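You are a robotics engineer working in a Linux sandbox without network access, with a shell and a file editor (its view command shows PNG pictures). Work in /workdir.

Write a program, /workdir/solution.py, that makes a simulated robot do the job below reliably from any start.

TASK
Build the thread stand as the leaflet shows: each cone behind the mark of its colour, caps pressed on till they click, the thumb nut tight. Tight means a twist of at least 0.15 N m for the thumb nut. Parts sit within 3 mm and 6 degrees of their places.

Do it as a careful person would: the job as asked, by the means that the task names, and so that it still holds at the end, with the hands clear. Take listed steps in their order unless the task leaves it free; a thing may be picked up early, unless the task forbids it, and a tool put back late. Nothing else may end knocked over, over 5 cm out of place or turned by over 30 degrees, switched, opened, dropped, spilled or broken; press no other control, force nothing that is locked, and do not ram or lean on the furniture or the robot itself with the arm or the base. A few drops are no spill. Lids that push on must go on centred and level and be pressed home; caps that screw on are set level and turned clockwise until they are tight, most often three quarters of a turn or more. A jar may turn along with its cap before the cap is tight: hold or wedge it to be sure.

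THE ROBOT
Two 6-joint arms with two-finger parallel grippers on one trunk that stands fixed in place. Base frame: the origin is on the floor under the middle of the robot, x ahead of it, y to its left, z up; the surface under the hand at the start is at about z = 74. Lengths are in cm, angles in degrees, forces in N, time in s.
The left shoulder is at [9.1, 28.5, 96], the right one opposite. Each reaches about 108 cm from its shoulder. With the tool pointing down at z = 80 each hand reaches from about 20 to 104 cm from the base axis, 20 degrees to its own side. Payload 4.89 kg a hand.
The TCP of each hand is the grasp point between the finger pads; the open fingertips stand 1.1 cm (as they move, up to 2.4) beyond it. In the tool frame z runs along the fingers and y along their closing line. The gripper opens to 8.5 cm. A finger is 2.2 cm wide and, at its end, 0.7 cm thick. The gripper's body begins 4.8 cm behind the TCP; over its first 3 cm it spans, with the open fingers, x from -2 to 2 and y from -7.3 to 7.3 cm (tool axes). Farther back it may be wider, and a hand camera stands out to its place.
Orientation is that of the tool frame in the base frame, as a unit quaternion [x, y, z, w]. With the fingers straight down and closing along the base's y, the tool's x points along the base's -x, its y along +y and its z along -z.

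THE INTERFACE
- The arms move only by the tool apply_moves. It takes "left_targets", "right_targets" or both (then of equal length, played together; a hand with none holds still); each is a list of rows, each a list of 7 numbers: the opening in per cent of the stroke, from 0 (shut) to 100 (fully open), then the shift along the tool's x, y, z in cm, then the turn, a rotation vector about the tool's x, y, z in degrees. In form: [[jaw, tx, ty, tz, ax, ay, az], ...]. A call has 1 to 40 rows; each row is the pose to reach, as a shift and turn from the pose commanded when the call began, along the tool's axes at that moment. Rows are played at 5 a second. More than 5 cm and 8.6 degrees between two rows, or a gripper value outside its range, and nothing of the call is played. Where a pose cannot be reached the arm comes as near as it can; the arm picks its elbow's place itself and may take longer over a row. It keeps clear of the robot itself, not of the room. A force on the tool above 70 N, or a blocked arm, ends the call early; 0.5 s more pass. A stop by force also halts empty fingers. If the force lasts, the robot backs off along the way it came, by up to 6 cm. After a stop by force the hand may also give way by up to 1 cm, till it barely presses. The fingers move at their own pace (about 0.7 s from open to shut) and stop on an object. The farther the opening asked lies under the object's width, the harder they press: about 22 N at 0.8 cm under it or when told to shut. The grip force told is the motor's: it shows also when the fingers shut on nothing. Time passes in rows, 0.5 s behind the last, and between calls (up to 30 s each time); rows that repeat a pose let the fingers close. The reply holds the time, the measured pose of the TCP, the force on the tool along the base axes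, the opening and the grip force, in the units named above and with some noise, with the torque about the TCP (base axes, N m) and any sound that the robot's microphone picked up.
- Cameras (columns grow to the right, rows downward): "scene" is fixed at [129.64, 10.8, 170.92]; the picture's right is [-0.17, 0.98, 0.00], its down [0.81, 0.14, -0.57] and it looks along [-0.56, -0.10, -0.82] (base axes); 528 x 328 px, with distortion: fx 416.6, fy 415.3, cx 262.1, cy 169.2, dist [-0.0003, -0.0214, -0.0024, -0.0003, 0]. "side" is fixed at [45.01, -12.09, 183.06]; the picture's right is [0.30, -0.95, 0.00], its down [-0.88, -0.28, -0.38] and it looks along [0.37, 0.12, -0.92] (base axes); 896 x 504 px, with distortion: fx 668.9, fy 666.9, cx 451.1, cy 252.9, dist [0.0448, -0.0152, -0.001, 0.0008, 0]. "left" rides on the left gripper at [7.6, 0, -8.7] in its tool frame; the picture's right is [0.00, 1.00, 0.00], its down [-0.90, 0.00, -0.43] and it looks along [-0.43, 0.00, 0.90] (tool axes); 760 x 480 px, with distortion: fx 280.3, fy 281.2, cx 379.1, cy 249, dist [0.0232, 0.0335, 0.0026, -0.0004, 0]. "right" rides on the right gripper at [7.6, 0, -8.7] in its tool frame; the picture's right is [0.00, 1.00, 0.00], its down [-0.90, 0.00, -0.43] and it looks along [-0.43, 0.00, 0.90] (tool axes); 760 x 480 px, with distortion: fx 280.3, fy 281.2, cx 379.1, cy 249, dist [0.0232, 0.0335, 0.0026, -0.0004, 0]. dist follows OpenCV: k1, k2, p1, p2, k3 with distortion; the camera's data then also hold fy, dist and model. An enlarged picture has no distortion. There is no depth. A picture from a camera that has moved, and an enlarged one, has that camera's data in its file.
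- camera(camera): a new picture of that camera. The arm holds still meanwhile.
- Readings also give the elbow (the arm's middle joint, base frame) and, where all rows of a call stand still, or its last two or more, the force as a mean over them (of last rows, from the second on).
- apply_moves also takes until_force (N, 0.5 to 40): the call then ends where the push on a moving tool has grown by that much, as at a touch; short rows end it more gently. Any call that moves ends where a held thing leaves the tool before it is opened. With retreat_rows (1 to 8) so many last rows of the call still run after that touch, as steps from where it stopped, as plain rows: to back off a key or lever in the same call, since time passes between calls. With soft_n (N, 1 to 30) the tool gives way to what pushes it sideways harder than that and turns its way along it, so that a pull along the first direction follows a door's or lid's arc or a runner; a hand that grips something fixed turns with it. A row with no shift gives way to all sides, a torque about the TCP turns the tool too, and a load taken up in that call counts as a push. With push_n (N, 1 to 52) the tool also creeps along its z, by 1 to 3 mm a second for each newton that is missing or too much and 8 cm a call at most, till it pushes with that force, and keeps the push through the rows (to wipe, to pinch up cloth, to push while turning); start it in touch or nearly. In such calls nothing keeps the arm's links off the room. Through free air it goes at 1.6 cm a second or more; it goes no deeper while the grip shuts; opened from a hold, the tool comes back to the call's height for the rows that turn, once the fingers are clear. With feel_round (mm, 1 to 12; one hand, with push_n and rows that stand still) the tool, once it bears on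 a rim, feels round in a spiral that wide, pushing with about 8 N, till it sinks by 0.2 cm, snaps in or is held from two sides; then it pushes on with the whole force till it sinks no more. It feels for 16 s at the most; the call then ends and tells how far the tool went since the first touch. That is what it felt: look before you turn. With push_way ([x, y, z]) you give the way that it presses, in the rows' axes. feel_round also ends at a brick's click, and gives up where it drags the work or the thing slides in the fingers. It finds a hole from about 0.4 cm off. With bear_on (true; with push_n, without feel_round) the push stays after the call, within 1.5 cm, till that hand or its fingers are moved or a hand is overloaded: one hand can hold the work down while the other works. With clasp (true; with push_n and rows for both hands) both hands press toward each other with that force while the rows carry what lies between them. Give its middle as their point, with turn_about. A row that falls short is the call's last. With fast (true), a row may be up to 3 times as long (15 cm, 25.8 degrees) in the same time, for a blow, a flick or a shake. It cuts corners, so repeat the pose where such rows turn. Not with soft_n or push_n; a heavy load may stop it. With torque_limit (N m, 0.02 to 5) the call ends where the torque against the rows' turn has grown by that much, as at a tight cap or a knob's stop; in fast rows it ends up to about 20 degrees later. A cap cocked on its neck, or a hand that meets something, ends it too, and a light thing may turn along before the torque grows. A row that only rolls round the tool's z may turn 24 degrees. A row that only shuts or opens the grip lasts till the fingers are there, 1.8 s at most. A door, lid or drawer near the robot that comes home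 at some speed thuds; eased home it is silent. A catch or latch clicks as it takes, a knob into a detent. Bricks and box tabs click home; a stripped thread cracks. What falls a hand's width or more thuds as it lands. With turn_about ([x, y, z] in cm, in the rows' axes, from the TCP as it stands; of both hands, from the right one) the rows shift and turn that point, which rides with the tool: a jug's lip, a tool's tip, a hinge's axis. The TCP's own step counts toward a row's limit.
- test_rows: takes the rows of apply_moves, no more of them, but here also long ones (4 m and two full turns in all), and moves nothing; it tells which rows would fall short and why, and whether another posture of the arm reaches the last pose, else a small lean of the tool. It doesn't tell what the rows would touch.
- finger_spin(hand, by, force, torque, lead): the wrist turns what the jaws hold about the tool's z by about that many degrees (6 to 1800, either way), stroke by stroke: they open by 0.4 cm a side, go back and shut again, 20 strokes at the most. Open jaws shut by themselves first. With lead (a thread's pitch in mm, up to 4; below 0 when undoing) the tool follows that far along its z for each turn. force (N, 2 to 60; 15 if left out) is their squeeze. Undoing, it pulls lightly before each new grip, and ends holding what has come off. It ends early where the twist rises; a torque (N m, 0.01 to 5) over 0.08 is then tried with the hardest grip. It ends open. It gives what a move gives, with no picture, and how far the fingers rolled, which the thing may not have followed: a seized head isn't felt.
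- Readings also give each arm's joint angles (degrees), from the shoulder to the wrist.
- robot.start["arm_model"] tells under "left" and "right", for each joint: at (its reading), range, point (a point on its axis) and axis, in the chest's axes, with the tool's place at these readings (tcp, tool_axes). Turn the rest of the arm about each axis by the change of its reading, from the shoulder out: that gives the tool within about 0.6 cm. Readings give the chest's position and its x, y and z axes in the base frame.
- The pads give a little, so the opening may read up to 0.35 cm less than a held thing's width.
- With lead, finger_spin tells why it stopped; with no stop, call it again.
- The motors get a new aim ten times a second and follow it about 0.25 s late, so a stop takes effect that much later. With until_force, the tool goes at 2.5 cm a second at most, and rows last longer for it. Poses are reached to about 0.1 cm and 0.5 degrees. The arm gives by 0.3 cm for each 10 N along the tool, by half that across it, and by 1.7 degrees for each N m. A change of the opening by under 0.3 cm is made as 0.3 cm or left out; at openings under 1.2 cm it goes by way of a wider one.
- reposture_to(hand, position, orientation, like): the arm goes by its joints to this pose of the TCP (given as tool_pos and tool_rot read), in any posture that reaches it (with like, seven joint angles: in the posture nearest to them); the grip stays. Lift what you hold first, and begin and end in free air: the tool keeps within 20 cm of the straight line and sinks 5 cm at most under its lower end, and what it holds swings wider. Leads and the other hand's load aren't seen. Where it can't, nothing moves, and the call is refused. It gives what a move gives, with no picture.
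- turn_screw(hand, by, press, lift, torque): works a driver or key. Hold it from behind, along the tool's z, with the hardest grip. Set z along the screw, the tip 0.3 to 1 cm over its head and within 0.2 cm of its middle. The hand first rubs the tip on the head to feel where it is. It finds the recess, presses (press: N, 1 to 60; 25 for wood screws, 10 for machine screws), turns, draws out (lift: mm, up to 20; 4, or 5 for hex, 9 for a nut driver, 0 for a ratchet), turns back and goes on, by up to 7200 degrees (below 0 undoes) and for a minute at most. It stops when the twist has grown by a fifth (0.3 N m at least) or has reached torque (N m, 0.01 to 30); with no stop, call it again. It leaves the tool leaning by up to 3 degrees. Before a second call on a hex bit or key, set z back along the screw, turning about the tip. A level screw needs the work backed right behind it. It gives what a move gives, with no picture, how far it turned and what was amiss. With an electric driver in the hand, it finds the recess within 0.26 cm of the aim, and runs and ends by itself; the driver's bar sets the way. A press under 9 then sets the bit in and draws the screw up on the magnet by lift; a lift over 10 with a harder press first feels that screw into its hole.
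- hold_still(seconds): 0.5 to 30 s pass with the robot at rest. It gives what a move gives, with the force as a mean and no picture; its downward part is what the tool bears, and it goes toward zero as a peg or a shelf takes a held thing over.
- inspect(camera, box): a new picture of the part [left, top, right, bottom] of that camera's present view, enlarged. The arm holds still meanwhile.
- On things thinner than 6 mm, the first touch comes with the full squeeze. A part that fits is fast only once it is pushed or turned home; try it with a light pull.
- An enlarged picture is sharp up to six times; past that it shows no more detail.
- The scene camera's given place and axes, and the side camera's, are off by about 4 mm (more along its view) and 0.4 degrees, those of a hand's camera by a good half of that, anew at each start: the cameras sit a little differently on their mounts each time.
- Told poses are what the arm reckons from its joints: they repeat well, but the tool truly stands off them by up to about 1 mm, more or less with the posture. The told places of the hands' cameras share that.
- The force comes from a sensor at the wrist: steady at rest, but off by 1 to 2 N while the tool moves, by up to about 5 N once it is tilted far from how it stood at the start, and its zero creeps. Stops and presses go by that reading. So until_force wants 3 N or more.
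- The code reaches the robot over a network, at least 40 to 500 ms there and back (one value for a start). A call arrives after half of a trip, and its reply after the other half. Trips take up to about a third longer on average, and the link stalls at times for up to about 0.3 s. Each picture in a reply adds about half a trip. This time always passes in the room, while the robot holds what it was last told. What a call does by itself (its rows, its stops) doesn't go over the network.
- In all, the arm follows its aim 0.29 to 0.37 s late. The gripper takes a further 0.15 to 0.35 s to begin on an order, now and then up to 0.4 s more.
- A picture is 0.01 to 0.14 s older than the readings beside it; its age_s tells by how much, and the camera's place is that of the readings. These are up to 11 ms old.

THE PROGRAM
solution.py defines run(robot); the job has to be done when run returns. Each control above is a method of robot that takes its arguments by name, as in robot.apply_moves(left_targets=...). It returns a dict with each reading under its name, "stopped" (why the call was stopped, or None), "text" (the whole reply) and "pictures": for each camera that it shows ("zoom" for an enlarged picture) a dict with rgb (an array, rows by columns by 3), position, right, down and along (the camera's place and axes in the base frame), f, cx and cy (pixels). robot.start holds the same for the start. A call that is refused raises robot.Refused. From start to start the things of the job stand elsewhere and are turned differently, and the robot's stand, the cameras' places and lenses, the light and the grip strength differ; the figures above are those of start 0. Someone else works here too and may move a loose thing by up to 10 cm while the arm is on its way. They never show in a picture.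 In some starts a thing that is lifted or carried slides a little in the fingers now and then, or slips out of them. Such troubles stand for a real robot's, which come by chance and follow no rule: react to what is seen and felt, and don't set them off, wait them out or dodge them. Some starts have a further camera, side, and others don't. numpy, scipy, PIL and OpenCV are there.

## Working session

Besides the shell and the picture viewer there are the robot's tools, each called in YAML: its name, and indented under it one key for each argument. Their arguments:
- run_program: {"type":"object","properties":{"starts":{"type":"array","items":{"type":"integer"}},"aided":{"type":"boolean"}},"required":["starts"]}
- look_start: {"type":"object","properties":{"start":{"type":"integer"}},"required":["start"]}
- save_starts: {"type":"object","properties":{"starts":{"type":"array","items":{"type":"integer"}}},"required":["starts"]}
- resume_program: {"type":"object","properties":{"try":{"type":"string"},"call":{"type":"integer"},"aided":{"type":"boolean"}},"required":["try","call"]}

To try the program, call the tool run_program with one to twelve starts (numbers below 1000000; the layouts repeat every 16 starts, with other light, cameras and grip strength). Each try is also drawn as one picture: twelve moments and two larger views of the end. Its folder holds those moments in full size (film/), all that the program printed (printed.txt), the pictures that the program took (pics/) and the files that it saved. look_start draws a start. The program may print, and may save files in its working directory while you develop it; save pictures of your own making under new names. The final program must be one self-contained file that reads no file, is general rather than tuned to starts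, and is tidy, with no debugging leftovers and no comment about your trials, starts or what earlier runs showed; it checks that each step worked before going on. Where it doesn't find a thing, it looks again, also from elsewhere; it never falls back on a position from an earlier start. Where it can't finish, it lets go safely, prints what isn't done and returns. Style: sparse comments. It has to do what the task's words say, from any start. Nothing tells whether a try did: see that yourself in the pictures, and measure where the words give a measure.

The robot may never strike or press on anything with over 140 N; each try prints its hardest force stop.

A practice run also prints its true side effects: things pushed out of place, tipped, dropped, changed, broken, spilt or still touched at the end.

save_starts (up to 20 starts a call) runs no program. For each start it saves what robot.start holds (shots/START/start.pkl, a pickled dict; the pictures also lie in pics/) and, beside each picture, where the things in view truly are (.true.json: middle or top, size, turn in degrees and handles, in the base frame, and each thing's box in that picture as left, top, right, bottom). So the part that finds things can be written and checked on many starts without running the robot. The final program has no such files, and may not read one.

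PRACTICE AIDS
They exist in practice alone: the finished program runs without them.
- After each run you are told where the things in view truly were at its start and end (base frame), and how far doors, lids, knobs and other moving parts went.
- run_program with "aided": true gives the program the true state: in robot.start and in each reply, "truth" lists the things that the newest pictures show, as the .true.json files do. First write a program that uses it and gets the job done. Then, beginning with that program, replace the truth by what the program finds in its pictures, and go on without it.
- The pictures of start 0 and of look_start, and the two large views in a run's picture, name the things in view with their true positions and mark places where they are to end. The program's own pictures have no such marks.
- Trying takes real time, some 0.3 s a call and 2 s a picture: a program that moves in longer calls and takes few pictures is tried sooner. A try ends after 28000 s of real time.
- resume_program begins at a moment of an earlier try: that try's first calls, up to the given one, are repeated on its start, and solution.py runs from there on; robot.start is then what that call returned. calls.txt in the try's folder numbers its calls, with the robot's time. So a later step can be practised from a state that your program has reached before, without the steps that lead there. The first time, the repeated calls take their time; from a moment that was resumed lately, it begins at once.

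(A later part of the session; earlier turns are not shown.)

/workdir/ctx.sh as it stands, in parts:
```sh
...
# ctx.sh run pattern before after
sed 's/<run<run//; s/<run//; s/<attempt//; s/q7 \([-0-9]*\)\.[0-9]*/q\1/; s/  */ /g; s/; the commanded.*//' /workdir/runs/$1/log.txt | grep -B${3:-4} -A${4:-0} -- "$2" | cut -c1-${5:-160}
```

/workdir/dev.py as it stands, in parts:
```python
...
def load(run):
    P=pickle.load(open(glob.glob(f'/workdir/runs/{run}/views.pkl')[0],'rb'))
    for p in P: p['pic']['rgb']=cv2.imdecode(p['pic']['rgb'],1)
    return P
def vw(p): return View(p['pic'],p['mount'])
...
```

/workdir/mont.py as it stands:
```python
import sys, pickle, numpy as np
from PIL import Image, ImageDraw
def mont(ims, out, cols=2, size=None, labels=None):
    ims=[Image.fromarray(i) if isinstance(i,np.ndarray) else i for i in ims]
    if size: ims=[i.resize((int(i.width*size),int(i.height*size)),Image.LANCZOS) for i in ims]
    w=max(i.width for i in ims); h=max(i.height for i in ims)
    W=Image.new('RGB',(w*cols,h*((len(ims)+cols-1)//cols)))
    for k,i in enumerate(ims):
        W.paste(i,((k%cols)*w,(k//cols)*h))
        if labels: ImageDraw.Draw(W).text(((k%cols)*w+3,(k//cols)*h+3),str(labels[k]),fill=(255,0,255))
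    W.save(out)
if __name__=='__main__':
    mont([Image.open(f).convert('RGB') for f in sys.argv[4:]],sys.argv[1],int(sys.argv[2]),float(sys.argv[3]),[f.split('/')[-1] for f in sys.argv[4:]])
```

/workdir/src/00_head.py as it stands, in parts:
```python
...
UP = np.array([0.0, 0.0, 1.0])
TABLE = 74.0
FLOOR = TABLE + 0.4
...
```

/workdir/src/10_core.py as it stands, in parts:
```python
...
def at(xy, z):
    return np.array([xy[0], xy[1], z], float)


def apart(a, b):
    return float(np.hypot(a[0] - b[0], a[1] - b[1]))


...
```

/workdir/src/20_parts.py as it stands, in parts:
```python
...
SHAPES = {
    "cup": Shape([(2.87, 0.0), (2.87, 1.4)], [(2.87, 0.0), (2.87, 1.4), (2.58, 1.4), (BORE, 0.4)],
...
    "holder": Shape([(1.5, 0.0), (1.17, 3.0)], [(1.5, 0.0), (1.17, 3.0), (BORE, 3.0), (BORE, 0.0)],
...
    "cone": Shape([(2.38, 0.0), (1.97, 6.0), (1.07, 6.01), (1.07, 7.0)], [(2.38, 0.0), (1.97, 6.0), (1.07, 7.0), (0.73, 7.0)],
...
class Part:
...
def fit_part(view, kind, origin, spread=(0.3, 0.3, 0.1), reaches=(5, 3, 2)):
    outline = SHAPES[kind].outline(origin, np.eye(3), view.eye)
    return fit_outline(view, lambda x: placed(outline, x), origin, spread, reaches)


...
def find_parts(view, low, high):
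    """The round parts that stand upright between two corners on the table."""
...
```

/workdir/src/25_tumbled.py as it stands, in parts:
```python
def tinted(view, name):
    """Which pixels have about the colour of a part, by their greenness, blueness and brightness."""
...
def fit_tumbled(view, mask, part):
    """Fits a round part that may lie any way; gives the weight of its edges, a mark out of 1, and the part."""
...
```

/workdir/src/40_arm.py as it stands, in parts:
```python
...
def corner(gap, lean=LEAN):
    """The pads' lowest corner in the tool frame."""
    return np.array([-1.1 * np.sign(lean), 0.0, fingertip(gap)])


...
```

```bash
cd /workdir; cat runs/022_start191/printed.txt | head; grep -n "SETBACK\|^seek\|^near\|^regrasp\|^hover\|=====" runs/022_start191/log.txt | cut -c1-170 | sed -n 18,80p
```

```text
Trying again: the left arm was stopped: stopped in row 9 (left hand): the held thing left the tool; the commanded pose is now the measured one.
Trying again: no nut could be found and stood up.
The thread stand is built.
473:===== the mast
505:===== the thread guide
540:===== the thumb nut
551:SETBACK the left arm was stopped: stopped in row 9 (left hand): the held thing left the tool; the commanded pose is now the measured one
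560:seek nut 0.36 [59.69 40.21 75.93] [ 0.97  0.01 -0.24]
563:near nut 0.04 [59.68 40.17 76.09] [ 0.96  0.02 -0.29] 74.53
564:seek nut 0.36 [56.   37.11 75.99] [ 0.7   0.61 -0.37]
567:near nut 0.00 [56.12 36.97 76.2 ] [ 0.7   0.59 -0.41] 74.61
568:seek nut 0.36 [57.84 33.03 75.99] [ 0.11  0.95 -0.3 ]
571:near nut 0.09 [57.93 33.31 75.75] [ 0.06  0.99 -0.15] 74.25
574:seek nut 0.49 [82.12 11.48 77.31] [-0.96  0.01 -0.29]
577:near nut 0.59 [81.65 11.62 79.35] [-0.97  0.02 -0.26] 77.81
578:regrasp left 0 50 [179. -55.] [69.66 41.06 74.34] [30. 50.]
584:hover 0.02 [-0.17 -0.11  0.24] [-0.88  0.07 -0.46] 78.00
592:seek nut 0.34 [82.77 10.42 78.71] [-0.99  0.1  -0.07]
593:seek nut 0.34 [89.78  9.63 77.58] [-0.02  1.   -0.04]
597:seek nut 0.36 [83.15  9.69 77.18] [-0.99  0.01  0.16]
601:near nut 0.56 [81.87 10.65 78.91] [-0.97  0.02 -0.22] 77.37
602:regrasp left 20 70 [174. -35.] [79.24 41.19 74.4 ] [-60.  70.]
608:hover 0.03 [-0.31  0.16  0.26] [-0.95 -0.04 -0.3 ] 77.60
617:seek nut 0.45 [82.79 10.24 76.85] [-1.    0.01 -0.01]
620:near nut 0.56 [81.88 10.7  78.71] [-0.97  0.01 -0.23] 77.17
621:regrasp left 340 70 [-176.  -36.] [79.24 41.19 74.4 ] [-60.  70.]
627:hover 0.02 [ 0.1  -0.12  0.06] [-0.95  0.09 -0.3 ] 77.21
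636:seek nut 0.45 [82.77 10.25 76.92] [-1.    0.01 -0.01]
639:near nut 0.54 [81.87 10.64 78.65] [-0.97  0.01 -0.23] 77.11
640:regrasp left 180 -50 [-1. 54.] [69.66 41.06 74.34] [ 30. -40.]
645:hover 0.47 [ 0.45 -0.31 -1.57] [-0.97  0.02 -0.24] 75.54
652:seek nut 0.46 [82.78 10.24 76.9 ] [-1.    0.01 -0.01]
655:near nut 0.54 [81.89 10.67 78.67] [-0.97  0.02 -0.24] 77.13
656:regrasp left 0 90 [179. -14.] [79.24 41.19 74.4 ] [-60.  70.]
662:hover 0.01 [-0.06 -0.05  0.07] [-0.97  0.08 -0.25] 77.19
670:seek nut 0.45 [82.78 10.23 76.86] [-1.    0.01 -0.01]
673:near nut 0.53 [81.88 10.66 78.68] [-0.97  0.01 -0.23] 77.14
674:regrasp left 160 -70 [ 4. 36.] [69.66 41.06 74.34] [ 30. -40.]
679:hover 0.08 [ 0.09 -0.35  1.64] [-0.97 -0.08 -0.22] 78.79
684:SETBACK no nut could be found and stood up
717:===== tightening the thumb nut
```

```bash
cd /workdir; python3 st.py 022 | cut -c1-200 | head -70; cat dev.py | head -80
```

```text
022_start182
    90 the cup on pin 4: entered 1 [ 0.01 -0.   -0.78]
    207 the holder on pin 1: seated holder [-0.03 -0.    6.6 ]
    370 TRUE cone cone [ 0.02  0.01 -0.27] 1 believed tilt 0.17
    370 the cone on pin 1: slide -0.07 -0.31 sw 0.0 f 0.77
    553 the cap on pin 1: entered 1 [ 0.02 -0.04 -0.74]
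    592 TRUE cap cone [ 3.13 -0.1  -8.28] 0 believed tilt 0.20
    632 TRUE cap cone [ 3.49 -0.16 -8.18] 0 believed tilt 0.26
    639 TRUE cap cone [ 3.63 -0.15 -8.23] 0 believed tilt 0.02
    643 the cap on pin 2: entered 1 [-0.05  0.   -0.84]
    693 TRUE cap cone [ 3.23 -0.13 -8.31] 0 believed tilt 0.38
    795 TRUE guide guide [-0.89  0.06 -0.36] 5 believed tilt 0.16
    803 TRUE guide guide [-0.82 -0.02 -0.7 ] 9 believed tilt 0.15
    803 the thread guide: slide -0.01 -0.08 sw 9.0 f 0.80
    808 the thread guide: entered 1 [-0.03  0.03 -2.02]
    845 TRUE nut guide [-0.04 -0.5  -5.04] 4 believed tilt 0.16
022_start187
    340 the holder on pin 3: entered 1 [ 0.04 -0.01 -0.86]
    577 the cap on pin 1: slide 0.07 0.05 sw 2.6 f 0.66
    635 TRUE cap cone [ 3.11 -0.13 -8.3 ] 0 believed tilt 0.04
    682 TRUE cap cone [ 2.99 -0.26 -8.23] 0 believed tilt 0.53
    724 TRUE cap cone [ 3.09 -0.22 -8.17] 0 believed tilt 0.39
    732 TRUE cap cone [ 3.59 -0.22 -8.22] 0 believed tilt 0.24
    737 the cap on pin 3: entered 1 [ 0.02  0.02 -0.74]
    843 TRUE guide guide [-0.93 -0.01 -0.02] 0 believed tilt 0.36
    886 TRUE nut guide [ 0.06 -0.58 -4.91] 4 believed tilt 0.28
022_start191
    531 TRUE cap cap [-0.1   0.1   0.01] 2 believed tilt 0.22
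    573 TRUE cap cone [ 3.22 -0.07 -8.18] 0 believed tilt 0.16
    614 TRUE cap cone [ 3.27 -0.07 -8.26] 0 believed tilt 0.17
    620 TRUE cap cone [ 3.47 -0.06 -8.18] 0 believed tilt 0.25
    624 the cap on pin 2: entered 1 [-0.05  0.03 -0.79]
    659 TRUE cap cone [ 3.21  0.03 -8.09] 0 believed tilt 0.35
    709 the mast: slide 0.00 0.03 sw -2.5 f 0.73
    762 TRUE guide guide [-0.86  0.01  0.04] 0 believed tilt 0.29
    798 the thumb nut: heard: thud stopped in row 9 (left hand): the held thing lef
    798 the thumb nut: SETBACK the left arm was stopped: stopped in row 9 (left hand): the held thing left the tool; the commanded po
    1070 the thumb nut: SETBACK no nut could be found and stood up
    1117 TRUE nut guide [ 0.14 -0.12 -4.92] 4 believed tilt 0.12
022_start207
    157 the cup on pin 2: SETBACK the right arm did not get to its place
    230 the cup on pin 2: SETBACK the right arm did not get to its place
    302 the cup on pin 2: SETBACK the right arm did not get to its place
    375 the cup on pin 2: SETBACK the right arm did not get to its place
    450 the cup on pin 2: SETBACK the right arm did not get to its place
import pickle, json, glob, sys, time
import numpy as np, cv2
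from scipy.spatial.transform import Rotation
from mont import mont
np.set_printoptions(precision=3,suppress=True,linewidth=200)
for f in sorted(glob.glob('/workdir/src/[0-8]*.py')): exec(compile(open(f).read(),f,'exec'))
def draw(view,outlines,img=None,gain=1.0,scale=1):
    img=np.uint8(np.clip(255*(view.rgb/255)**gain,0,255)) if img is None else img
    img=cv2.resize(img,None,fx=scale,fy=scale,interpolation=cv2.INTER_CUBIC) if scale!=1 else img.copy()
    for k,o in enumerate(outlines):
        for u,v in (view.pixels(np.atleast_2d(o)[:,:3])+.5)*scale-.5:
            if abs(u)<5000 and abs(v)<5000: cv2.circle(img,(int(round(u*16)),int(round(v*16))),16,[(255,0,255),(0,255,255),(255,0,0),(255,255,0)][k%4],-1,cv2.LINE_AA,4)
    return img
def load(run):
    P=pickle.load(open(glob.glob(f'/workdir/runs/{run}/views.pkl')[0],'rb'))
    for p in P: p['pic']['rgb']=cv2.imdecode(p['pic']['rgb'],1)
    return P
def vw(p): return View(p['pic'],p['mount'])
def truth(s):
    t=json.load(open(f'/workdir/shots/{s%16}/pics/000_scene.true.json'))['things']
    for c in ('right','left','side'):
        for a in json.load(open(f'/workdir/shots/{s%16}/pics/000_{c}.true.json'))['things']:
            if not any(a['centre']==b['centre'] for b in t): t.append(a)
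    return t
def note(*a): print(*a)
class FakeArm:
    point=Arm.point; covers=Arm.covers; local=Arm.local
    def __init__(s,p):
        s.pos,s.axes,s.gap=p['pos'],p['axes'],p['gap']; h=p['held']
        s.held=Part(h['kind'],h['origin'],h['axes'],h['colour']) if h else None
```

```bash
cd /workdir; sed 's/<run<run//; s/<run//; s/<attempt//; s/  */ /g' runs/022_start191/log.txt | sed -n '540,552p;572,592p;684,716p' | cut -c1-200
```

```text
===== the thumb nut
 . 777.90 l move<overlook<scan [65.11 38.84 99.68] [26.2 15. ] g 8.53 F [ 0.9 -0.3 1. ] T 0.04 q7 -162.50
 PIC 77 left overlook
 . 780.20 l move<pick<fetch [ 68.97 40.75 100.06] [24.1 40. ] g 4.25 F [-1.4 -1.6 1.3] T 0.09 q7 -166.80
 . 789.00 l probe<pick<fetch [68.95 40.72 80.91] [23.9 39.9] g 4.25 F [-0.3 -2.1 2. ] T 0.13 q7 -166.70
 . 790.30 l probe<pick<fetch [68.94 40.74 79.93] [24.1 40. ] g 4.25 F [-0.6 -1.5 1.8] T 0.11 q7 -166.70
 PIC 78 left pick
 . 791.60 l move<settle<pick [69.04 40.78 79.41] [23.9 39.9] g 4.25 F [-0.7 -1.6 2. ] T 0.12 q7 -166.80
 . 793.60 l probe<pick<fetch [69.08 40.78 77.24] [24.1 40. ] g 4.25 F [-0.2 -1.3 1.7] T 0.12 q7 -166.80
 . 796.00 l grip<take<pick [69.07 40.78 77.24] [24.1 40. ] g 2.66 F [-0.2 -1.2 1.7] T 0.12 q7 -166.80
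 . 798.20 l move<rise<pick [69.04 40.77 92.97] [23.9 39.9] g 1.58 F [-0.8 -1. 1.3] T 0.05 q7 -166.80 heard: thud stopped in row 9 (left hand): the held thing left the tool; the commanded pose is now t
SETBACK the left arm was stopped: stopped in row 9 (left hand): the held thing left the tool; the commanded pose is now the measured one
 . 799.70 l grip<let_go [69.04 40.78 92.98] [24.1 40. ] g 2.81 F [-0.5 -1.1 1.3] T 0.08 q7 -166.80
 . 832.10 l move<overlook<look [66.69 29.63 99.69] [17. 14.9] g 8.53 F [ 0. -1.1 0.8] T 0.03 q7 -162.80
 PIC 84 left overlook
seek nut 0.49 [82.12 11.48 77.31] [-0.96 0.01 -0.29]
 . 841.20 l move<overlook<look [69.67 15.13 99.06] [ 2.6 25.3] g 8.53 F [-0.2 -0.6 1. ] T 0.03 q7 -164.70
 PIC 85 left overlook
near nut 0.59 [81.65 11.62 79.35] [-0.97 0.02 -0.26] 77.81
regrasp left 0 50 [179. -55.] [69.66 41.06 74.34] [30. 50.]
 . 849.60 l move<stand_up<retrieve [ 78.82 11.97 104.75] [165.1 -48.5] g 4.25 F [-1.3 -0.2 0.7] T 0.09 q7 -1.90
 . 851.00 l move<stand_up<retrieve [ 79.71 11.64 105.2 ] [179.1 -54.5] g 4.25 F [-1. -0.6 1.3] T 0.11 q7 9.00
 . 859.70 l probe<stand_up<retrieve [79.67 11.62 85.76] [179.1 -54.6] g 4.25 F [-0.8 -0.3 1.9] T 0.10 q7 9.00
 . 861.50 l probe<stand_up<retrieve [79.67 11.63 83.82] [179.1 -54.6] g 4.25 F [-0.5 -1.1 2.5] T 0.17 q7 9.00
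 PIC 86 left stand_up
hover 0.02 [-0.17 -0.11 0.24] [-0.88 0.07 -0.46] 78.00
 . 864.20 l probe<stand_up<retrieve [79.63 11.61 80.27] [179. -54.5] g 4.25 F [-0.9 -0.8 2.2] T 0.14 q7 9.00
 . 865.80 l grip<take<stand_up [79.63 11.61 80.27] [178.9 -54.5] g 1.76 F [-0.9 -0.7 2.1] T 0.13 q7 9.00
 . 867.60 l grip<take<stand_up [79.63 11.6 80.27] [178.9 -54.5] g 4.25 F [-0.9 -0.7 2.2] T 0.12 q7 9.00
 . 870.50 l move<rise<call [79.51 11.68 99.38] [178.9 -54.5] g 4.25 F [-0.9 -1.7 1.5] T 0.22 q7 9.00
 . 875.90 l move<overlook<look [76.86 11.45 99.69] [17.4 9.3] g 8.50 F [ 0.1 -1.3 1.2] T 0.00 q7 -148.10
 . 877.20 l move<overlook<look [76.59 11.37 99.73] [ 2.6 15.3] g 8.50 F [-0.3 -0.6 0. ] T 0.00 q7 -163.10
 PIC 87 left overlook
seek nut 0.34 [82.77 10.42 78.71] [-0.99 0.1 -0.07]
SETBACK no nut could be found and stood up
 . 1071.60 l grip<let_go [80.33 10.12 80.37] [ 3.9 36. ] g 5.36 F [-0.3 -1.6 1.4] T 0.11 q7 -167.20
 . 1074.50 l move<rise<park [80.32 10.1 99.4 ] [ 3.9 36. ] g 5.36 F [-0.8 -1.8 1.7] T 0.08 q7 -167.20
 . 1077.90 l move<park<let_go [ 53.95 47.96 104.16] [34.9 15.2] g 5.36 F [-0.5 -0.8 1. ] T 0.01 q7 -166.90
 . 1081.40 r move<overlook<locate_stand [78.98 -6.12 99.75] [ 0.5 14.9] g 8.53 F [ 0.4 -0.1 1.1] T 0.01 q7 -163.10
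 PIC 103 right overlook
 . 1084.40 r move<overlook<scan [ 72.03 -32.25 102.25] [-19.1 15.1] g 8.53 F [0.4 0.3 0.8] T -0.01 q7 -163.00
 PIC 104 right overlook
 . 1087.30 r move<park<call [ 54.03 -47.95 103.99] [-35.1 15. ] g 8.53 F [ 0.2 -0.2 -0.4] T 0.01 q7 -166.80
 . 1089.80 l move<overlook<scan [ 73.01 30.53 102.08] [18. 15.] g 8.53 F [-0.5 -1.6 1.4] T 0.05 q7 -162.50
 PIC 105 left overlook
 . 1092.20 l move<overlook<scan [84.18 34.44 99.77] [20.3 14.9] g 8.53 F [-0.8 -1. 0.7] T 0.02 q7 -163.20
 PIC 106 left overlook
 . 1094.50 l move<pick<fetch [ 88.24 35.89 100. ] [19.9 39.9] g 4.25 F [-1.1 -1.4 1.7] T 0.08 q7 -165.80
 . 1103.20 l probe<pick<fetch [88.18 35.85 80.96] [19.9 39.9] g 4.25 F [-0.4 -1.4 1.7] T 0.12 q7 -165.80
 . 1104.50 l probe<pick<fetch [88.19 35.84 79.95] [19.9 39.9] g 4.25 F [-0.6 -1.8 2.2] T 0.16 q7 -165.80
 PIC 107 left pick
 . 1105.90 l move<settle<pick [88.31 35.85 79.17] [19.9 39.9] g 4.25 F [ 0. -0.7 1.8] T 0.06 q7 -165.80
 . 1107.80 l probe<pick<fetch [88.43 35.93 76.86] [20. 39.9] g 4.25 F [-1. -0.8 2.2] T 0.09 q7 -165.80
 . 1109.60 l grip<take<pick [88.42 35.91 76.96] [20. 40.] g 2.81 F [-0.7 -0.6 3.9] T 0.03 q7 -165.80
 . 1112.90 l move<rise<pick [ 88.47 36. 100.04] [19.9 39.9] g 2.81 F [-0.9 -1.2 0.6] T 0.06 q7 -165.90
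 . 1117.30 l move<carry<sight [ 87.86 -0.92 100.08] [-4.1 40.1] g 2.81 F [-1.5 -1.1 0.2] T 0.13 q7 -165.80
 PIC 108 left sight
TRUE nut guide [ 0.14 -0.12 -4.92] 4 believed tilt 0.12
held nut [-0.04 -0.09 -0.15 0. 0. -0. ] [-0.04 -0.09 -0.15 0. 0. -0. ] 0.13 0.68
sight [-0.07 -0.09 0.14] 40.03 0.68 [91.75 -1.12 95.2 ] 0.44 0.17
 . 1119.10 l move<settle<enter [91.03 -1.16 98.96] [-4.1 40.2] g 2.81 F [-1.8 -1. 1.3] T 0.11 q7 -166.30
 . 1120.30 l move<settle<enter [91.1 -1.2 98.9] [-4.1 40.1] g 2.81 F [-1.6 -1.2 1.4] T 0.13 q7 -166.30
 . 1122.20 l probe<enter<set_nut [91.11 -1.19 97.78] [-4.1 40.1] g 2.81 F [-1.5 -1. 1.6] T 0.14 q7 -166.30
entered 0 [ 0.02 -0.03 -0.53]
 . 1123.80 l grip<release<set_nut [91.11 -1.19 97.78] [-4.1 40.1] g 4.21 F [-1.6 -1.1 1.9] T 0.12 q7 -166.30
 . 1124.90 l move<rise<release [91.12 -1.18 99.53] [-4.1 40.1] g 4.21 F [-0.8 -1.4 1. ] T 0.15 q7 -166.30
CHECKPOINT 1 515
```

```bash
cd /workdir; cat src/25_tumbled.py src/20_parts.py; cat mont.py
```

```text
def tinted(view, name):
    """Which pixels have about the colour of a part, by their greenness, blueness and brightness."""
    red, green, blue = np.moveaxis(view.log, 2, 0)
    bright = view.log.mean(2)
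    measures = np.dstack([green - (red + blue) / 2, blue - red, bright - np.median(bright)])
    low, high = np.transpose(TINTS[name])
    return np.all((low < measures) & (measures < high), 2)


def tinted_spots(view, mask, radius, low, high):
    """The places between two corners where the mask is densest over a part's width."""
    cells = Plan(view, low, high, 0.2).cells
    points = np.dstack([cells, np.full(cells.shape[:2], FLOOR + radius / 2)])
    share = cv2.GaussianBlur(view.sample(np.float32(mask), view.pixels(points)) * view.shows(points), (0, 0), 2.5 * radius)
    peaks = (share == cv2.dilate(share, np.ones((11, 11)))) & (share > 0.3)
    return points[peaks][np.argsort(-share[peaks])]


def fit_tumbled(view, mask, part):
    """Fits a round part that may lie any way; gives the weight of its edges, a mark out of 1, and the part."""
    shape, scale = SHAPES[part.kind], view.scale(part.middle())
    ways = np.linalg.svd(unit(part.middle() - view.eye)[None])[2]

    def pose(x):
        axes = part.axes @ rotation([x[3], x[4], 0.0])
        return part.middle() + x[:3] @ ways - axes @ shape.middle, axes

    for reach in np.geomspace(min(0.3 * scale, 14.0) + 1.0, 2.5, 4).astype(int):
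        outline = shape.outline(part.origin, part.axes, view.eye)
        x, found = fit_outline(view, lambda x: placed(outline, *pose(x)), np.zeros(5), [0.5, 0.3, 0.3, 5.0, 5.0], (reach, reach))
        part = Part(part.kind, *pose(x), part.colour)
    distance = cv2.distanceTransform(np.uint8(~silhouette(view, part)), cv2.DIST_L2, 3) / scale
    inside, around = (mask[zone].sum() / (zone.sum() + 1) for zone in (distance == 0, np.abs(distance - 0.3) < 0.2))
    match = min(inside / 0.6, 1.0) * max(1.0 - 2.0 * around, 0.1) * (part.bottom() > TABLE - 0.7)
    return len(outline) * max(found - 0.35, 0.0) * match, found * match, part


def likely_poses(view, kind, colour, spot, ground):
    """The ways that a round part seen at about this spot may lie."""
    shape, guesses = SHAPES[kind], []
    shifts = shape.radius * grid((0.56, 0.08), (0.56, 0.08), (0, 1))
    blur = round(0.035 * shape.radius * view.scale(spot) + 0.4, 1)
    for tilt in shape.tilts:
        for azimuth in np.arange(0.0, 360.0, 15.0 if 25 < tilt < 155 else 45.0 if tilt % 180 else 360.0):
            axes = yawed(azimuth) @ rotation([0.0, tilt, 0.0])
            middle = spot + (ground + shape.depth(axes) - spot[2]) * (view.eye - spot) / (view.eye - spot)[2]
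            origins = middle + shifts - axes @ shape.middle
            outline = shape.outline(middle - axes @ shape.middle, axes, view.eye)
            scores = edge_scores(view, outline, origins, axes, blur)
            guesses.append((scores.max() / len(outline) ** 0.7, Part(kind, origins[scores.argmax()], axes, colour)))
    return [part for _, part in sorted(guesses, key=lambda guess: -guess[0])[:12]]


# ---------------------------------------------------------------- round parts

class Shape:
    """A turned part: its outer profile and further visible rings, as (radius, height), and how it is gripped."""

    def __init__(self, profile, rings, marks, underside, grip_height, width, opening, swivel=12.0):
        self.profile = np.array(profile)
        self.rings, self.marks, self.underside = rings, marks, [(radius, 0.0) for radius in underside]
        self.radius, self.height = self.profile.max(0)
        self.columns = [((r0 + r1) / 2 + 0.1, h1) for (r0, _), (r1, h1) in zip(profile, profile[1:])]
        self.middle = UP * self.height / 2
        self.tipping = np.degrees(np.arctan2(self.profile[0, 0], self.height / 2))
        self.tilts = (0, 20, 40, 160, 180) + ((65, 80, 95, 113) if self.tipping < 70.0 else (140,))
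        self.pivot = UP * min(grip_height + 0.7, self.height)
        self.grip_height, self.width, self.opening, self.swivel = grip_height, width, opening, swivel

    def radius_at(self, height):
        return np.interp(height, self.profile[:, 1], self.profile[:, 0], left=0.0, right=0.0)

    def depth(self, axes):
        """How far the turned part reaches below its middle."""
        return np.max(self.profile[:, 0] * np.hypot(*axes[:2, 2]) - (self.profile[:, 1] - self.height / 2) * axes[2, 2])

    def outline(self, origin, axes, eye):
        """The edges that can be seen from an eye, in the part's own frame."""
        eye = (eye - origin) @ axes
        rings = self.rings + (self.underside if eye[2] < 0 else [])
        rows = [ring(radius, height, int(26 + 16 * radius)) for radius, height in rings]
        for (r0, h0), (r1, h1) in zip(self.profile, self.profile[1:]):
            cosine = (r0 + (r1 - r0) * (eye[2] - h0) / (h1 - h0)) / (np.hypot(*eye[:2]) + 1e-9)
            if h1 - h0 > 1.0 and abs(cosine) < 0.9:
                for a in np.arctan2(eye[1], eye[0]) + np.arccos(cosine) * np.array([1, -1]):
                    rows.append(line(*[(r * np.cos(a), r * np.sin(a), h) for r, h in ((r0, h0), (r1, h1))], int(4 * (h1 - h0))))
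        rows = np.vstack(rows)
        rays = rows[:, None, :3] + np.geomspace(0.15, 8.0, 16)[:, None] * unit(eye - rows[:, :3])[:, None]
        off_axis = np.hypot(rays[..., 0], rays[..., 1])
        hidden = np.any((off_axis > BORE) & (off_axis < self.radius_at(rays[..., 2]) - 0.005), 1)
        inside = (rows[:, 2] > 0) & (np.hypot(rows[:, 0], rows[:, 1]) < self.radius_at(rows[:, 2]) - 1.0)
        return rows[~hidden | inside]


SHAPES = {
    "cup": Shape([(2.87, 0.0), (2.87, 1.4)], [(2.87, 0.0), (2.87, 1.4), (2.58, 1.4), (BORE, 0.4)],
                 [(2.87, 1.4), (2.58, 1.4), (BORE, 0.4)], [], 0.25, 5.7, 6.9),
    "holder": Shape([(1.5, 0.0), (1.17, 3.0)], [(1.5, 0.0), (1.17, 3.0), (BORE, 3.0), (BORE, 0.0)],
                    [(1.5, 0.0), (1.17, 3.0), (BORE, 3.0)], [], 1.4, 2.6, 4.2),
    "cone": Shape([(2.38, 0.0), (1.97, 6.0), (1.07, 6.01), (1.07, 7.0)], [(2.38, 0.0), (1.97, 6.0), (1.07, 7.0), (0.73, 7.0)],
                  [(1.97, 6.0), (1.07, 7.0), (0.73, 7.0)], [1.75], 3.6, 4.2, 5.8),
    "cap": Shape([(1.6, 0.0), (1.6, 0.25), (0.9, 0.5), (0.9, 1.85), (0.8, 2.0)], [(1.6, 0.25), (0.82, 2.0)],
                 [(1.6, 0.25), (0.82, 2.0)], [1.6, BORE], 0.65, 1.8, 3.4),
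    "nut": Shape([(0.8, 0.0), (0.8, 0.49), (1.39, 0.5), (1.39, 1.6)],
                 [(0.8, 0.0), (1.39, 0.5), (1.39, 1.6), (BORE, 1.6)],
                 [(1.39, 1.6), (BORE, 1.6)], [BORE], 0.35, 2.8, 4.2, swivel=0.0),
}


class Part:
    def __init__(self, kind, origin, axes=np.eye(3), colour=None):
        self.kind, self.origin, self.axes, self.colour = kind, origin, axes, colour

    def middle(self):
        return self.origin + self.axes @ SHAPES[self.kind].middle

    def bottom(self):
        return self.middle()[2] - SHAPES[self.kind].depth(self.axes)


def silhouette(view, part):
    """The pixels that a round part covers."""
    rings = [view.pixels(placed(ring(*row), part.origin, part.axes)[:, :3]) for row in SHAPES[part.kind].profile]
    image = np.zeros(view.rgb.shape[:2], np.uint8)
    for pair in zip(rings, rings[1:]):
        cv2.fillConvexPoly(image, cv2.convexHull(np.int32(np.rint(np.vstack(pair)))), 1)
    return image > 0


def hue_and_saturation(rgb):
    hue, saturation, _ = cv2.cvtColor(np.float32(rgb).reshape(1, 1, 3) / 255, cv2.COLOR_RGB2HSV)[0, 0]
    return hue, saturation


def colour_name(rgb):
    hue, saturation = hue_and_saturation(rgb)
    name = min(HUES, key=lambda name: abs(wrap(hue - HUES[name])))
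    return name if saturation > 0.25 else None


def fit_part(view, kind, origin, spread=(0.3, 0.3, 0.1), reaches=(5, 3, 2)):
    outline = SHAPES[kind].outline(origin, np.eye(3), view.eye)
    return fit_outline(view, lambda x: placed(outline, x), origin, spread, reaches)


def looks_like(view, kind, origin):
    """Whether the colours at this place suit the kind of part."""
    def shade(radius, height):
        return view.colour(origin + ring(radius, height, 16)[:, :3])

    shape = SHAPES[kind]
    ground = shade(shape.radius + 0.6, 0.0).mean()
    if kind == "cone":
        return colour_name(shade(1.5, 6.0)) is not None and shade(0.9, 7.0).min() > shade(1.5, 6.0).min()
    height = 0.4 if kind == "cup" else shape.height
    face, middle = shade({"cup": 1.2, "cap": 0.55}.get(kind, 0.8), height), shade(0.1, height)
    hole = middle.mean() < 0.88 * face.mean()
    hue, saturation = hue_and_saturation(face)
    if kind == "nut":
        return hole and saturation > 0.2 and 20 < hue < 75
    if kind == "cup":
        return hole and saturation < 0.3 and face.mean() > 0.8 * ground
    if kind == "holder":
        return hole and saturation < 0.25 and shade(1.35, 1.2).mean() < ground
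    return not hole and shade(1.3, 0.35).mean() < 0.75 * ground


def find_parts(view, low, high):
    """The round parts that stand upright between two corners on the table."""
    plan = Plan(view, low, high, 0.1)
    candidates = []
    for kind, shape in SHAPES.items():
        votes = np.mean([plan.votes(ring(radius, count=180), FLOOR - 0.1 + height) for radius, height in shape.marks], 0)
        peaks = (votes == cv2.dilate(votes, np.ones((15, 15)))) & (votes > 0.42)
        for xy, vote in zip(plan.cells[peaks], votes[peaks]):
            origin, found = fit_part(view, kind, at(xy, FLOOR - 0.1))
            if vote + found > 1.0 and looks_like(view, kind, origin):
                candidates.append((vote + found + 0.1 * shape.height, kind, origin))
    parts, covered = [], np.zeros(view.rgb.shape[:2], np.float32)
    for _, kind, origin in sorted(candidates, key=lambda c: -c[0]):
        if view.sample(covered, view.pixels([[origin + SHAPES[kind].middle]])).item() < 0.5:
            colour = colour_name(view.colour(origin + ring(1.5, 6.0)[:, :3])) if kind == "cone" else None
            parts.append(Part(kind, origin, colour=colour))
            covered[silhouette(view, parts[-1])] = 1.0
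    return parts


import sys, pickle, numpy as np
from PIL import Image, ImageDraw
def mont(ims, out, cols=2, size=None, labels=None):
    ims=[Image.fromarray(i) if isinstance(i,np.ndarray) else i for i in ims]
    if size: ims=[i.resize((int(i.width*size),int(i.height*size)),Image.LANCZOS) for i in ims]
    w=max(i.width for i in ims); h=max(i.height for i in ims)
    W=Image.new('RGB',(w*cols,h*((len(ims)+cols-1)//cols)))
    for k,i in enumerate(ims):
        W.paste(i,((k%cols)*w,(k//cols)*h))
        if labels: ImageDraw.Draw(W).text(((k%cols)*w+3,(k//cols)*h+3),str(labels[k]),fill=(255,0,255))
    W.save(out)
if __name__=='__main__':
    mont([Image.open(f).convert('RGB') for f in sys.argv[4:]],sys.argv[1],int(sys.argv[2]),float(sys.argv[3]),[f.split('/')[-1] for f in sys.argv[4:]])
```

```bash
cd /workdir; cat > t1.py <<'E'
from dev import *
P=load('022_start191')
mont([P[i]['pic']['rgb'] for i in (79,80,84,85,86,105)],'o.png',2,0.8,[79,80,84,85,86,105])
E
python3 t1.py; sed 's/  */ /g' runs/022_start191/log.txt | sed -n '553,560p' | cut -c1-140
```

```text
 . 801.50 l move<rise<park [69.02 40.75 99.71] [24.1 40. ] g 2.81 F [-1.7 -1.6 0.5] T 0.08 q7 -166.80
 . 803.50 l move<park<let_go [ 54.07 47.98 104.06] [35. 15.] g 2.81 F [-0.2 -0.6 0.5] T -0.01 q7 -166.80
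 . 807.00 r move<overlook<locate_stand [78.95 -6.06 99.67] [ 0.8 14.9] g 8.53 F [ 0. -0.2 0.7] T 0.04 q7 -163.20
 PIC 79 right overlook
 . 811.30 r move<park<call [ 53.92 -48.02 103.88] [-34.9 14.9] g 8.53 F [0. 1.1 0. ] T -0.01 q7 -167.00
 . 813.00 l move<overlook<look [65.07 38.83 99.68] [26.3 14.8] g 8.53 F [-1. -1. 0.3] T -0.01 q7 -162.40
 PIC 80 left overlook
seek nut 0.36 [59.69 40.21 75.93] [ 0.97 0.01 -0.24]
```

View /workdir/o.png

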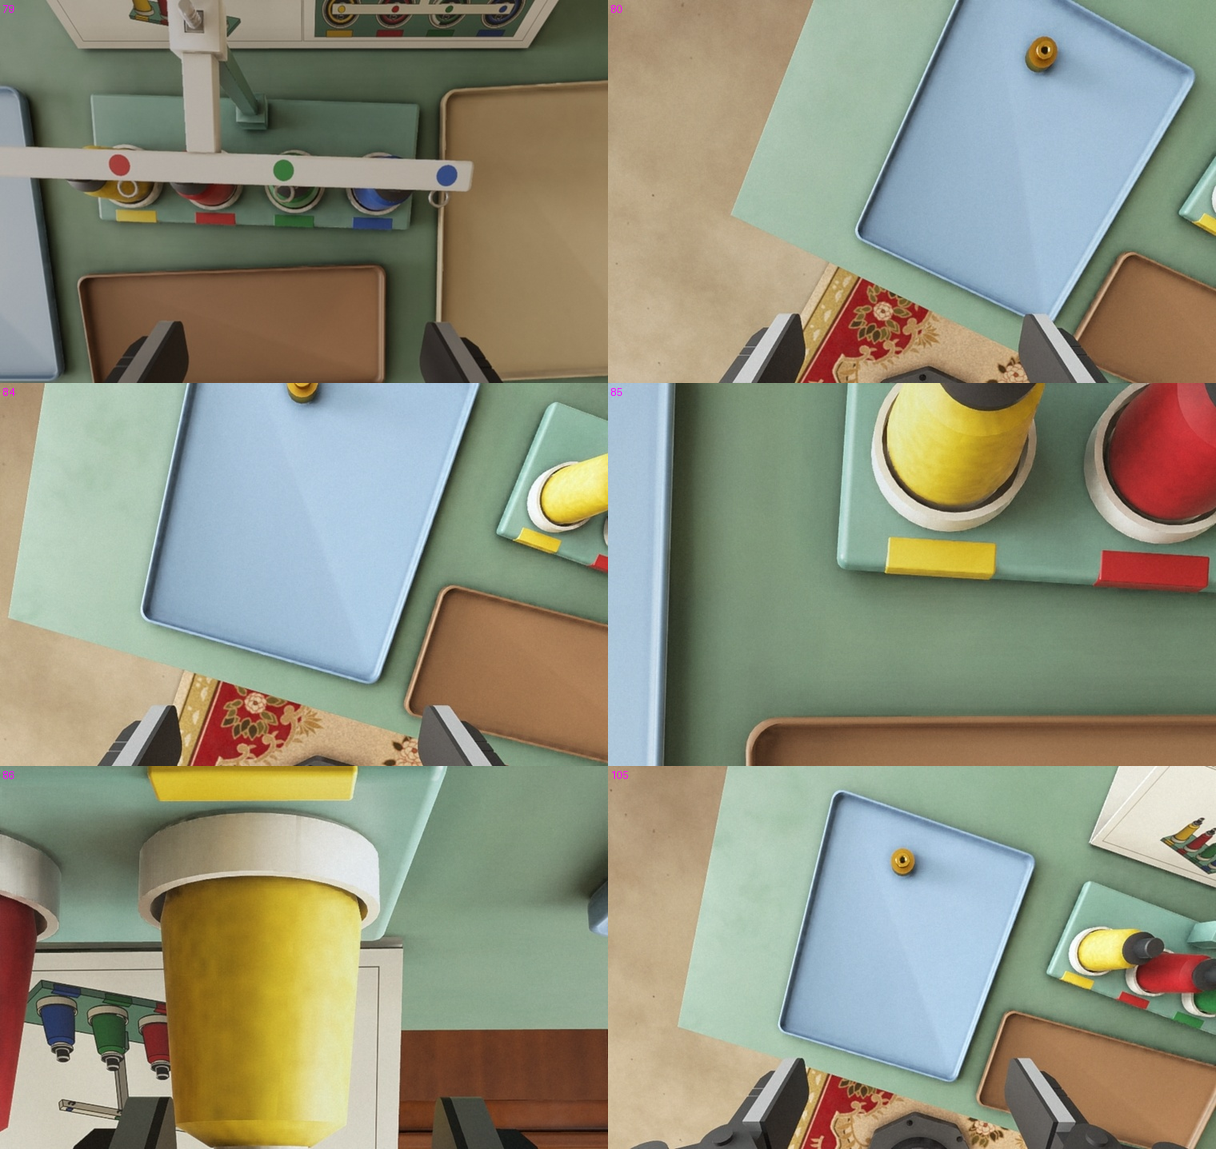

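```bash
cd /workdir; cat > t1.py <<'E'
from dev import *
P=load('022_start191'); Q=load('022_start187')
n=[i for i,p in enumerate(Q) if p['who']=='pick'][-1]
mont([P[107]['pic']['rgb'],P[-1]['pic']['rgb'],Q[n]['pic']['rgb'],Q[-1]['pic']['rgb']],'o.png',2,0.6,['191 pick','191 end','187 pick','187 end'])
E
python3 t1.py; grep "^twist\|^sits nut" runs/022_start191/log.txt | tail -8
```

```text
twist 24 False 0.06
twist 25 False -0.01
twist 26 False -0.00
twist 27 False 0.09
twist 28 False 0.12
twist 29 True 0.25
twist 30 True 0.26
sits nut [-0.01  0.05 -0.42] 0.39
```

View /workdir/o.png

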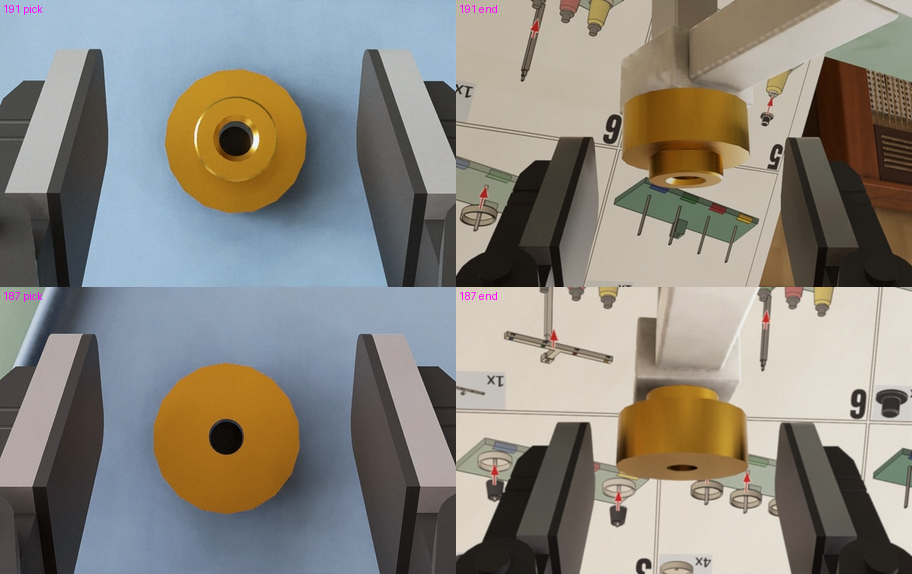

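```bash
cd /workdir
cat > t2.py <<'E'
from dev import *
import collections
res=collections.defaultdict(list)
for run in ['022_start191','022_start187','022_start182']+[d.split('/')[-1] for d in sorted(glob.glob('runs/018*'))[:5]]:
    P=load(run)
    for i,p in enumerate(P):
        if p['who']!='pick': continue
        v=vw(p); c=p['pos']+p['axes']@corner(4.0)
        parts=[q for q in find_parts(v,at(c,FLOOR)-3,at(c,FLOOR)+3) if apart(q.origin,c)<1.6]
        if not parts: continue
        q=parts[0]
        q.origin,_=fit_part(v,q.kind,q.origin,(0.2,0.2,0.3),(8,5,3,2)); q.origin[2]=np.clip(q.origin[2],TABLE,FLOOR)
        m=tinted(v,q.colour or q.kind)
        f=Part(q.kind,q.origin+SHAPES[q.kind].height*UP,np.diag([1.,-1,-1]),q.colour)
        a,b=fit_tumbled(v,m,q),fit_tumbled(v,m,f)
        res[q.kind].append((b[0]/(a[0]+1e-6),a[0],b[0],run[-3:],i))
for k,r in res.items():
    r.sort(reverse=True); print(k,len(r),[('%.2f %.0f %.0f %s %d'%x) for x in r[:4]])
E
time python3 t2.py
```

```text
cup 32 ['0.71 94 66 187 14', '0.68 97 66 186 14', '0.68 86 58 183 10', '0.66 94 62 180 6']
holder 32 ['0.48 51 24 182 27', '0.46 54 25 185 25', '0.42 57 24 186 30', '0.40 58 23 186 22']
cone 33 ['0.17 76 13 182 51', '0.16 66 10 182 42', '0.15 60 9 182 43', '0.15 41 6 191 50']
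cap 36 ['0.00 40 0 191 58', '0.00 39 0 182 87', '0.00 39 0 182 84', '0.00 39 0 182 81']
nut 9 ['2.42 24 58 191 107', '1.71 22 38 186 79', '1.03 25 26 187 84', '0.95 25 24 182 98']
real	0m16.878s
user	0m16.578s
sys	0m0.196s
```

```bash
cd /workdir; sed -i 's/res\[q.kind\].append((b\[0\]\/(a\[0\]+1e-6),a\[0\],b\[0\]/res[q.kind].append((b[1]\/(a[1]+1e-6),100*a[1],100*b[1]/; s/r\[:4\]/r[:9 if k=="nut" else 4]/' t2.py; python3 t2.py; cat src/10_core.py
```

```text
cup 32 ['1.10 91 100 187 14', '1.08 92 100 186 14', '1.07 86 92 183 10', '1.06 91 96 180 6']
holder 32 ['0.82 67 55 186 22', '0.82 71 58 182 27', '0.81 69 56 186 30', '0.81 64 52 187 22']
cone 33 ['0.37 65 24 191 50', '0.36 79 29 182 43', '0.36 74 27 185 49', '0.36 72 26 187 53']
cap 36 ['0.00 80 0 191 58', '0.00 79 0 182 87', '0.00 78 0 182 84', '0.00 77 0 187 61']
nut 9 ['1.24 60 74 191 107', '0.96 63 61 186 79', '0.79 67 53 187 84', '0.77 67 51 182 98', '0.72 70 50 182 84', '0.68 68 46 183 84', '0.64 67 43 185 81', '0.63 77 49 180 79', '0.58 69 40 191 78']
def unit(v):
    return v / (np.linalg.norm(v, axis=-1, keepdims=True) + 1e-12)


def rotation(degrees):
    return Rotation.from_rotvec(degrees, degrees=True).as_matrix()


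def yawed(degrees):
    return rotation([0.0, 0.0, degrees])


def wrap(degrees):
    return (degrees + 180.0) % 360.0 - 180.0


def at(xy, z):
    return np.array([xy[0], xy[1], z], float)


def apart(a, b):
    return float(np.hypot(a[0] - b[0], a[1] - b[1]))


# ---------------------------------------------------------------- pictures

class View:
    """A picture with its camera; mount is the camera's measured offset from its told place."""

    def __init__(self, picture, mount=(0.0,) * 6):
        told = np.column_stack([picture["right"], picture["down"], picture["along"]])
        self.axes = told @ rotation(mount[3:])
        self.eye = np.array(picture["position"]) + told @ mount[:3]
        self.focal = np.array([picture["f"], picture.get("fy", picture["f"])])
        self.centre = np.array([picture["cx"], picture["cy"]])
        self.dist = picture.get("dist", np.zeros(5))
        self.rgb = cv2.GaussianBlur(np.float32(picture["rgb"]), (0, 0), 0.8)
        self.log = np.log(self.rgb + 20.0)
        self.gradients = {}

    def pixels(self, points):
        local = (np.asarray(points) - self.eye) @ self.axes
        x, y = np.moveaxis(local[..., :2] / np.maximum(local[..., 2:], 0.1), -1, 0)
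        k1, k2, p1, p2 = self.dist[:4]
        r2 = np.minimum(x * x + y * y, 4.0)
        gain = 1 + k1 * r2 + k2 * r2 * r2
        u = x * gain + 2 * p1 * x * y + p2 * (r2 + 2 * x * x)
        v = y * gain + 2 * p2 * x * y + p1 * (r2 + 2 * y * y)
        return np.stack([u, v], -1) * self.focal + self.centre

    def scale(self, point):
        """Pixels per cm at a point."""
        return self.focal[0] / max((point - self.eye) @ self.axes[:, 2], 1.0)

    def shows(self, points):
        uv = self.pixels(points)
        return np.all((uv > 2) & (uv < np.array(self.rgb.shape[1::-1]) - 3), -1)

    def sample(self, image, uv):
        return cv2.remap(image, np.float32(uv), None, cv2.INTER_LINEAR, borderMode=cv2.BORDER_REPLICATE)

    def slopes(self, blur):
        if blur not in self.gradients:
            smooth = cv2.GaussianBlur(self.log, (0, 0), blur)
            self.gradients[blur] = [cv2.Sobel(smooth, cv2.CV_32F, *order) / 8 for order in ((1, 0), (0, 1))]
        return self.gradients[blur]

    def colour(self, points):
        return np.median(self.sample(self.rgb, self.pixels(points)[None])[0], 0)


def ring(radius, height=0.0, count=48, sign=0):
    """Outline rows: point, direction, and the sign of the step in brightness towards its left (0: any)."""
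    a = np.arange(count) * 2 * np.pi / count
    zero = np.zeros(count)
    return np.column_stack([radius * np.cos(a), radius * np.sin(a), zero + height,
                            -np.sin(a), np.cos(a), zero, zero + sign])


def line(start, end, count=12, sign=0):
    start, end = np.array(start, float), np.array(end, float)
    points = start + np.outer((np.arange(count) + 0.5) / count, end - start)
    return np.column_stack([points, np.tile(unit(end - start), (count, 1)), np.full(count, sign)])


def square(half, height=0.0, count=10, sign=0):
    corners = [(half, -half, height), (half, half, height), (-half, half, height), (-half, -half, height)]
    return np.vstack([line(corners[k - 1], corners[k], count, sign) for k in range(4)])


def placed(outline, origin, axes=np.eye(3)):
    return np.column_stack([outline[:, :3] @ axes.T + origin, outline[:, 3:6] @ axes.T, outline[:, 6]])


def edge_profiles(view, outline, reach):
    """Strength of the picture's edges across each outline point, from -reach to reach pixels."""
    uv = view.pixels(outline[:, :3])
    along = unit(view.pixels(outline[:, :3] + 0.01 * outline[:, 3:6]) - uv)
    normal = np.column_stack([along[:, 1], -along[:, 0]])
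    steps = np.arange(-reach - 1, reach + 2)
    across = uv[:, None] + steps[None, :, None] * normal[:, None]
    values = sum(view.sample(view.log, across + k * along[:, None]) for k in (-1.5, 0, 1.5)) / 3
    change = (values[:, 2:] - values[:, :-2]) / 2
    sign = outline[:, 6:7]
    strength = np.where(sign == 0, np.sqrt(np.mean(change ** 2, 2)), np.maximum(sign * change.mean(2), 0))
    return strength * view.shows(outline[:, :3])[:, None], normal


def fit_outline(view, outline_of, start, spread, reaches=(8, 5, 3, 3)):
    """Fits the parameters of an outline to the picture's edges; also gives the share of it that was found."""
    start, spread = np.array(start, float), np.array(spread, float)
    x = start.copy()
    for reach in reaches:
        outline = outline_of(x)
        strength, normal = edge_profiles(view, outline, reach + 1)
        steps = np.arange(-reach, reach + 1)
        peak = 1 + np.argmax(strength[:, 1:-1] * np.exp(-0.5 * (steps / reach) ** 2), 1)
        before, top, after = (strength[np.arange(len(peak)), peak + k] for k in (-1, 0, 1))
        offset = steps[peak - 1] + np.clip((after - before) / (2 * (2 * top - before - after) + 1e-9), -0.5, 0.5)
        trust = top ** 2 / (top ** 2 + 0.02 ** 2) * (top >= np.maximum(before, after))
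        uv = view.pixels(outline[:, :3])
        slopes = np.column_stack([np.sum((view.pixels(outline_of(x + 0.01 * d)[:, :3]) - uv) * normal, 1) * 100
                                  for d in np.diag(spread)])
        step = np.zeros(len(x))
        for width in np.geomspace(reach, 0.3 + 0.15 * reach, 6):
            weight = trust / (1 + ((offset - slopes @ step) / width) ** 2) ** 2 / 4
            step = np.linalg.solve(slopes.T @ (weight[:, None] * slopes) + np.eye(len(x)),
                                   slopes.T @ (weight * offset) - (x - start) / spread)
        x += step * spread
    matched = np.sum((np.abs(offset - slopes @ step) < 1.5) & (trust > 0.2))
    return x, float(matched / max(np.sum(view.shows(outline[:, :3])), 0.5 * len(outline)))


def edge_scores(view, outline, origins, axes, blur=1.2):
    """For each of many poses, how well it lays the outline on the picture's edges."""
    turned = np.swapaxes(axes, -1, -2)
    points = origins[:, None] + outline[:, :3] @ turned
    uv = view.pixels(points)
    along = unit(view.pixels(points + 0.01 * outline[:, 3:6] @ turned) - uv)
    right, down = (view.sample(slope, uv) for slope in view.slopes(blur))
    change = right * along[..., 1:] - down * along[..., :1]
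    sign = outline[:, 6]
    strength = np.where(sign == 0, np.sqrt(np.mean(change ** 2, 2)), np.maximum(sign * change.mean(2), 0))
    return np.sum(strength / (strength + 0.05 / blur), 1)


def grid(*spans):
    """All combinations of values, each kind given as (half range, step)."""
    ticks = [np.arange(-round(half / step), round(half / step) + 1) * step for half, step in spans]
    return np.stack(np.meshgrid(*ticks, indexing="ij"), -1).reshape(-1, len(spans))


class Plan:
    """A picture's edges as seen from above, on level planes between two corners."""

    def __init__(self, view, low, high, pitch):
        self.view, self.pitch, self.fields = view, pitch, {}
        self.cells = np.stack(np.meshgrid(*[np.arange(low[k], high[k], pitch) for k in (0, 1)], indexing="ij"), -1)

    def field(self, height):
        """Cosine and sine of twice the edges' direction, weighted by their strength."""
        if height not in self.fields:
            points = np.dstack([self.cells, np.full(self.cells.shape[:2], height)])
            flat = self.view.sample(self.view.log, self.view.pixels(points))
            flat = cv2.GaussianBlur(flat, (0, 0), 0.5)
            gx, gy = (cv2.Sobel(flat, cv2.CV_32F, *order) / 8 for order in ((0, 1), (1, 0)))
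            xx, yy, xy = (gx * gx).mean(2), (gy * gy).mean(2), (gx * gy).mean(2)
            strength = np.sqrt(xx + yy) + 1e-6
            weight = np.float32(self.view.shows(points) / (strength * (strength + 0.02)))
            self.fields[height] = [cv2.GaussianBlur(part * weight, (0, 0), 0.6) for part in (yy - xx, -2 * xy)]
        return self.fields[height]

    def votes(self, outline, height):
        """For each cell, how well the outline about it lies on the edges, from -1 to 1."""
        index = np.rint(outline[:, :2] / self.pitch).astype(int)
        half = np.abs(index).max(0)
        angle = 2 * np.arctan2(outline[:, 4], outline[:, 3])
        total = 0.0
        for field, wave in zip(self.field(height), (np.cos, np.sin)):
            kernel = np.zeros(2 * half + 1, np.float32)
            np.add.at(kernel, tuple((index + half).T), wave(angle) / len(angle))
            total = total + cv2.filter2D(field, -1, kernel, borderType=cv2.BORDER_CONSTANT)
        return total

    def search(self, outline, height, yaws):
        """The best vote for a flat outline, with its place and turn."""
        results = []
        for yaw in yaws:
            votes = self.votes(placed(outline, np.zeros(3), yawed(yaw)), height)
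            results.append((votes.max(), self.cells.reshape(-1, 2)[votes.argmax()], yaw))
        return max(results, key=lambda result: result[0])
```

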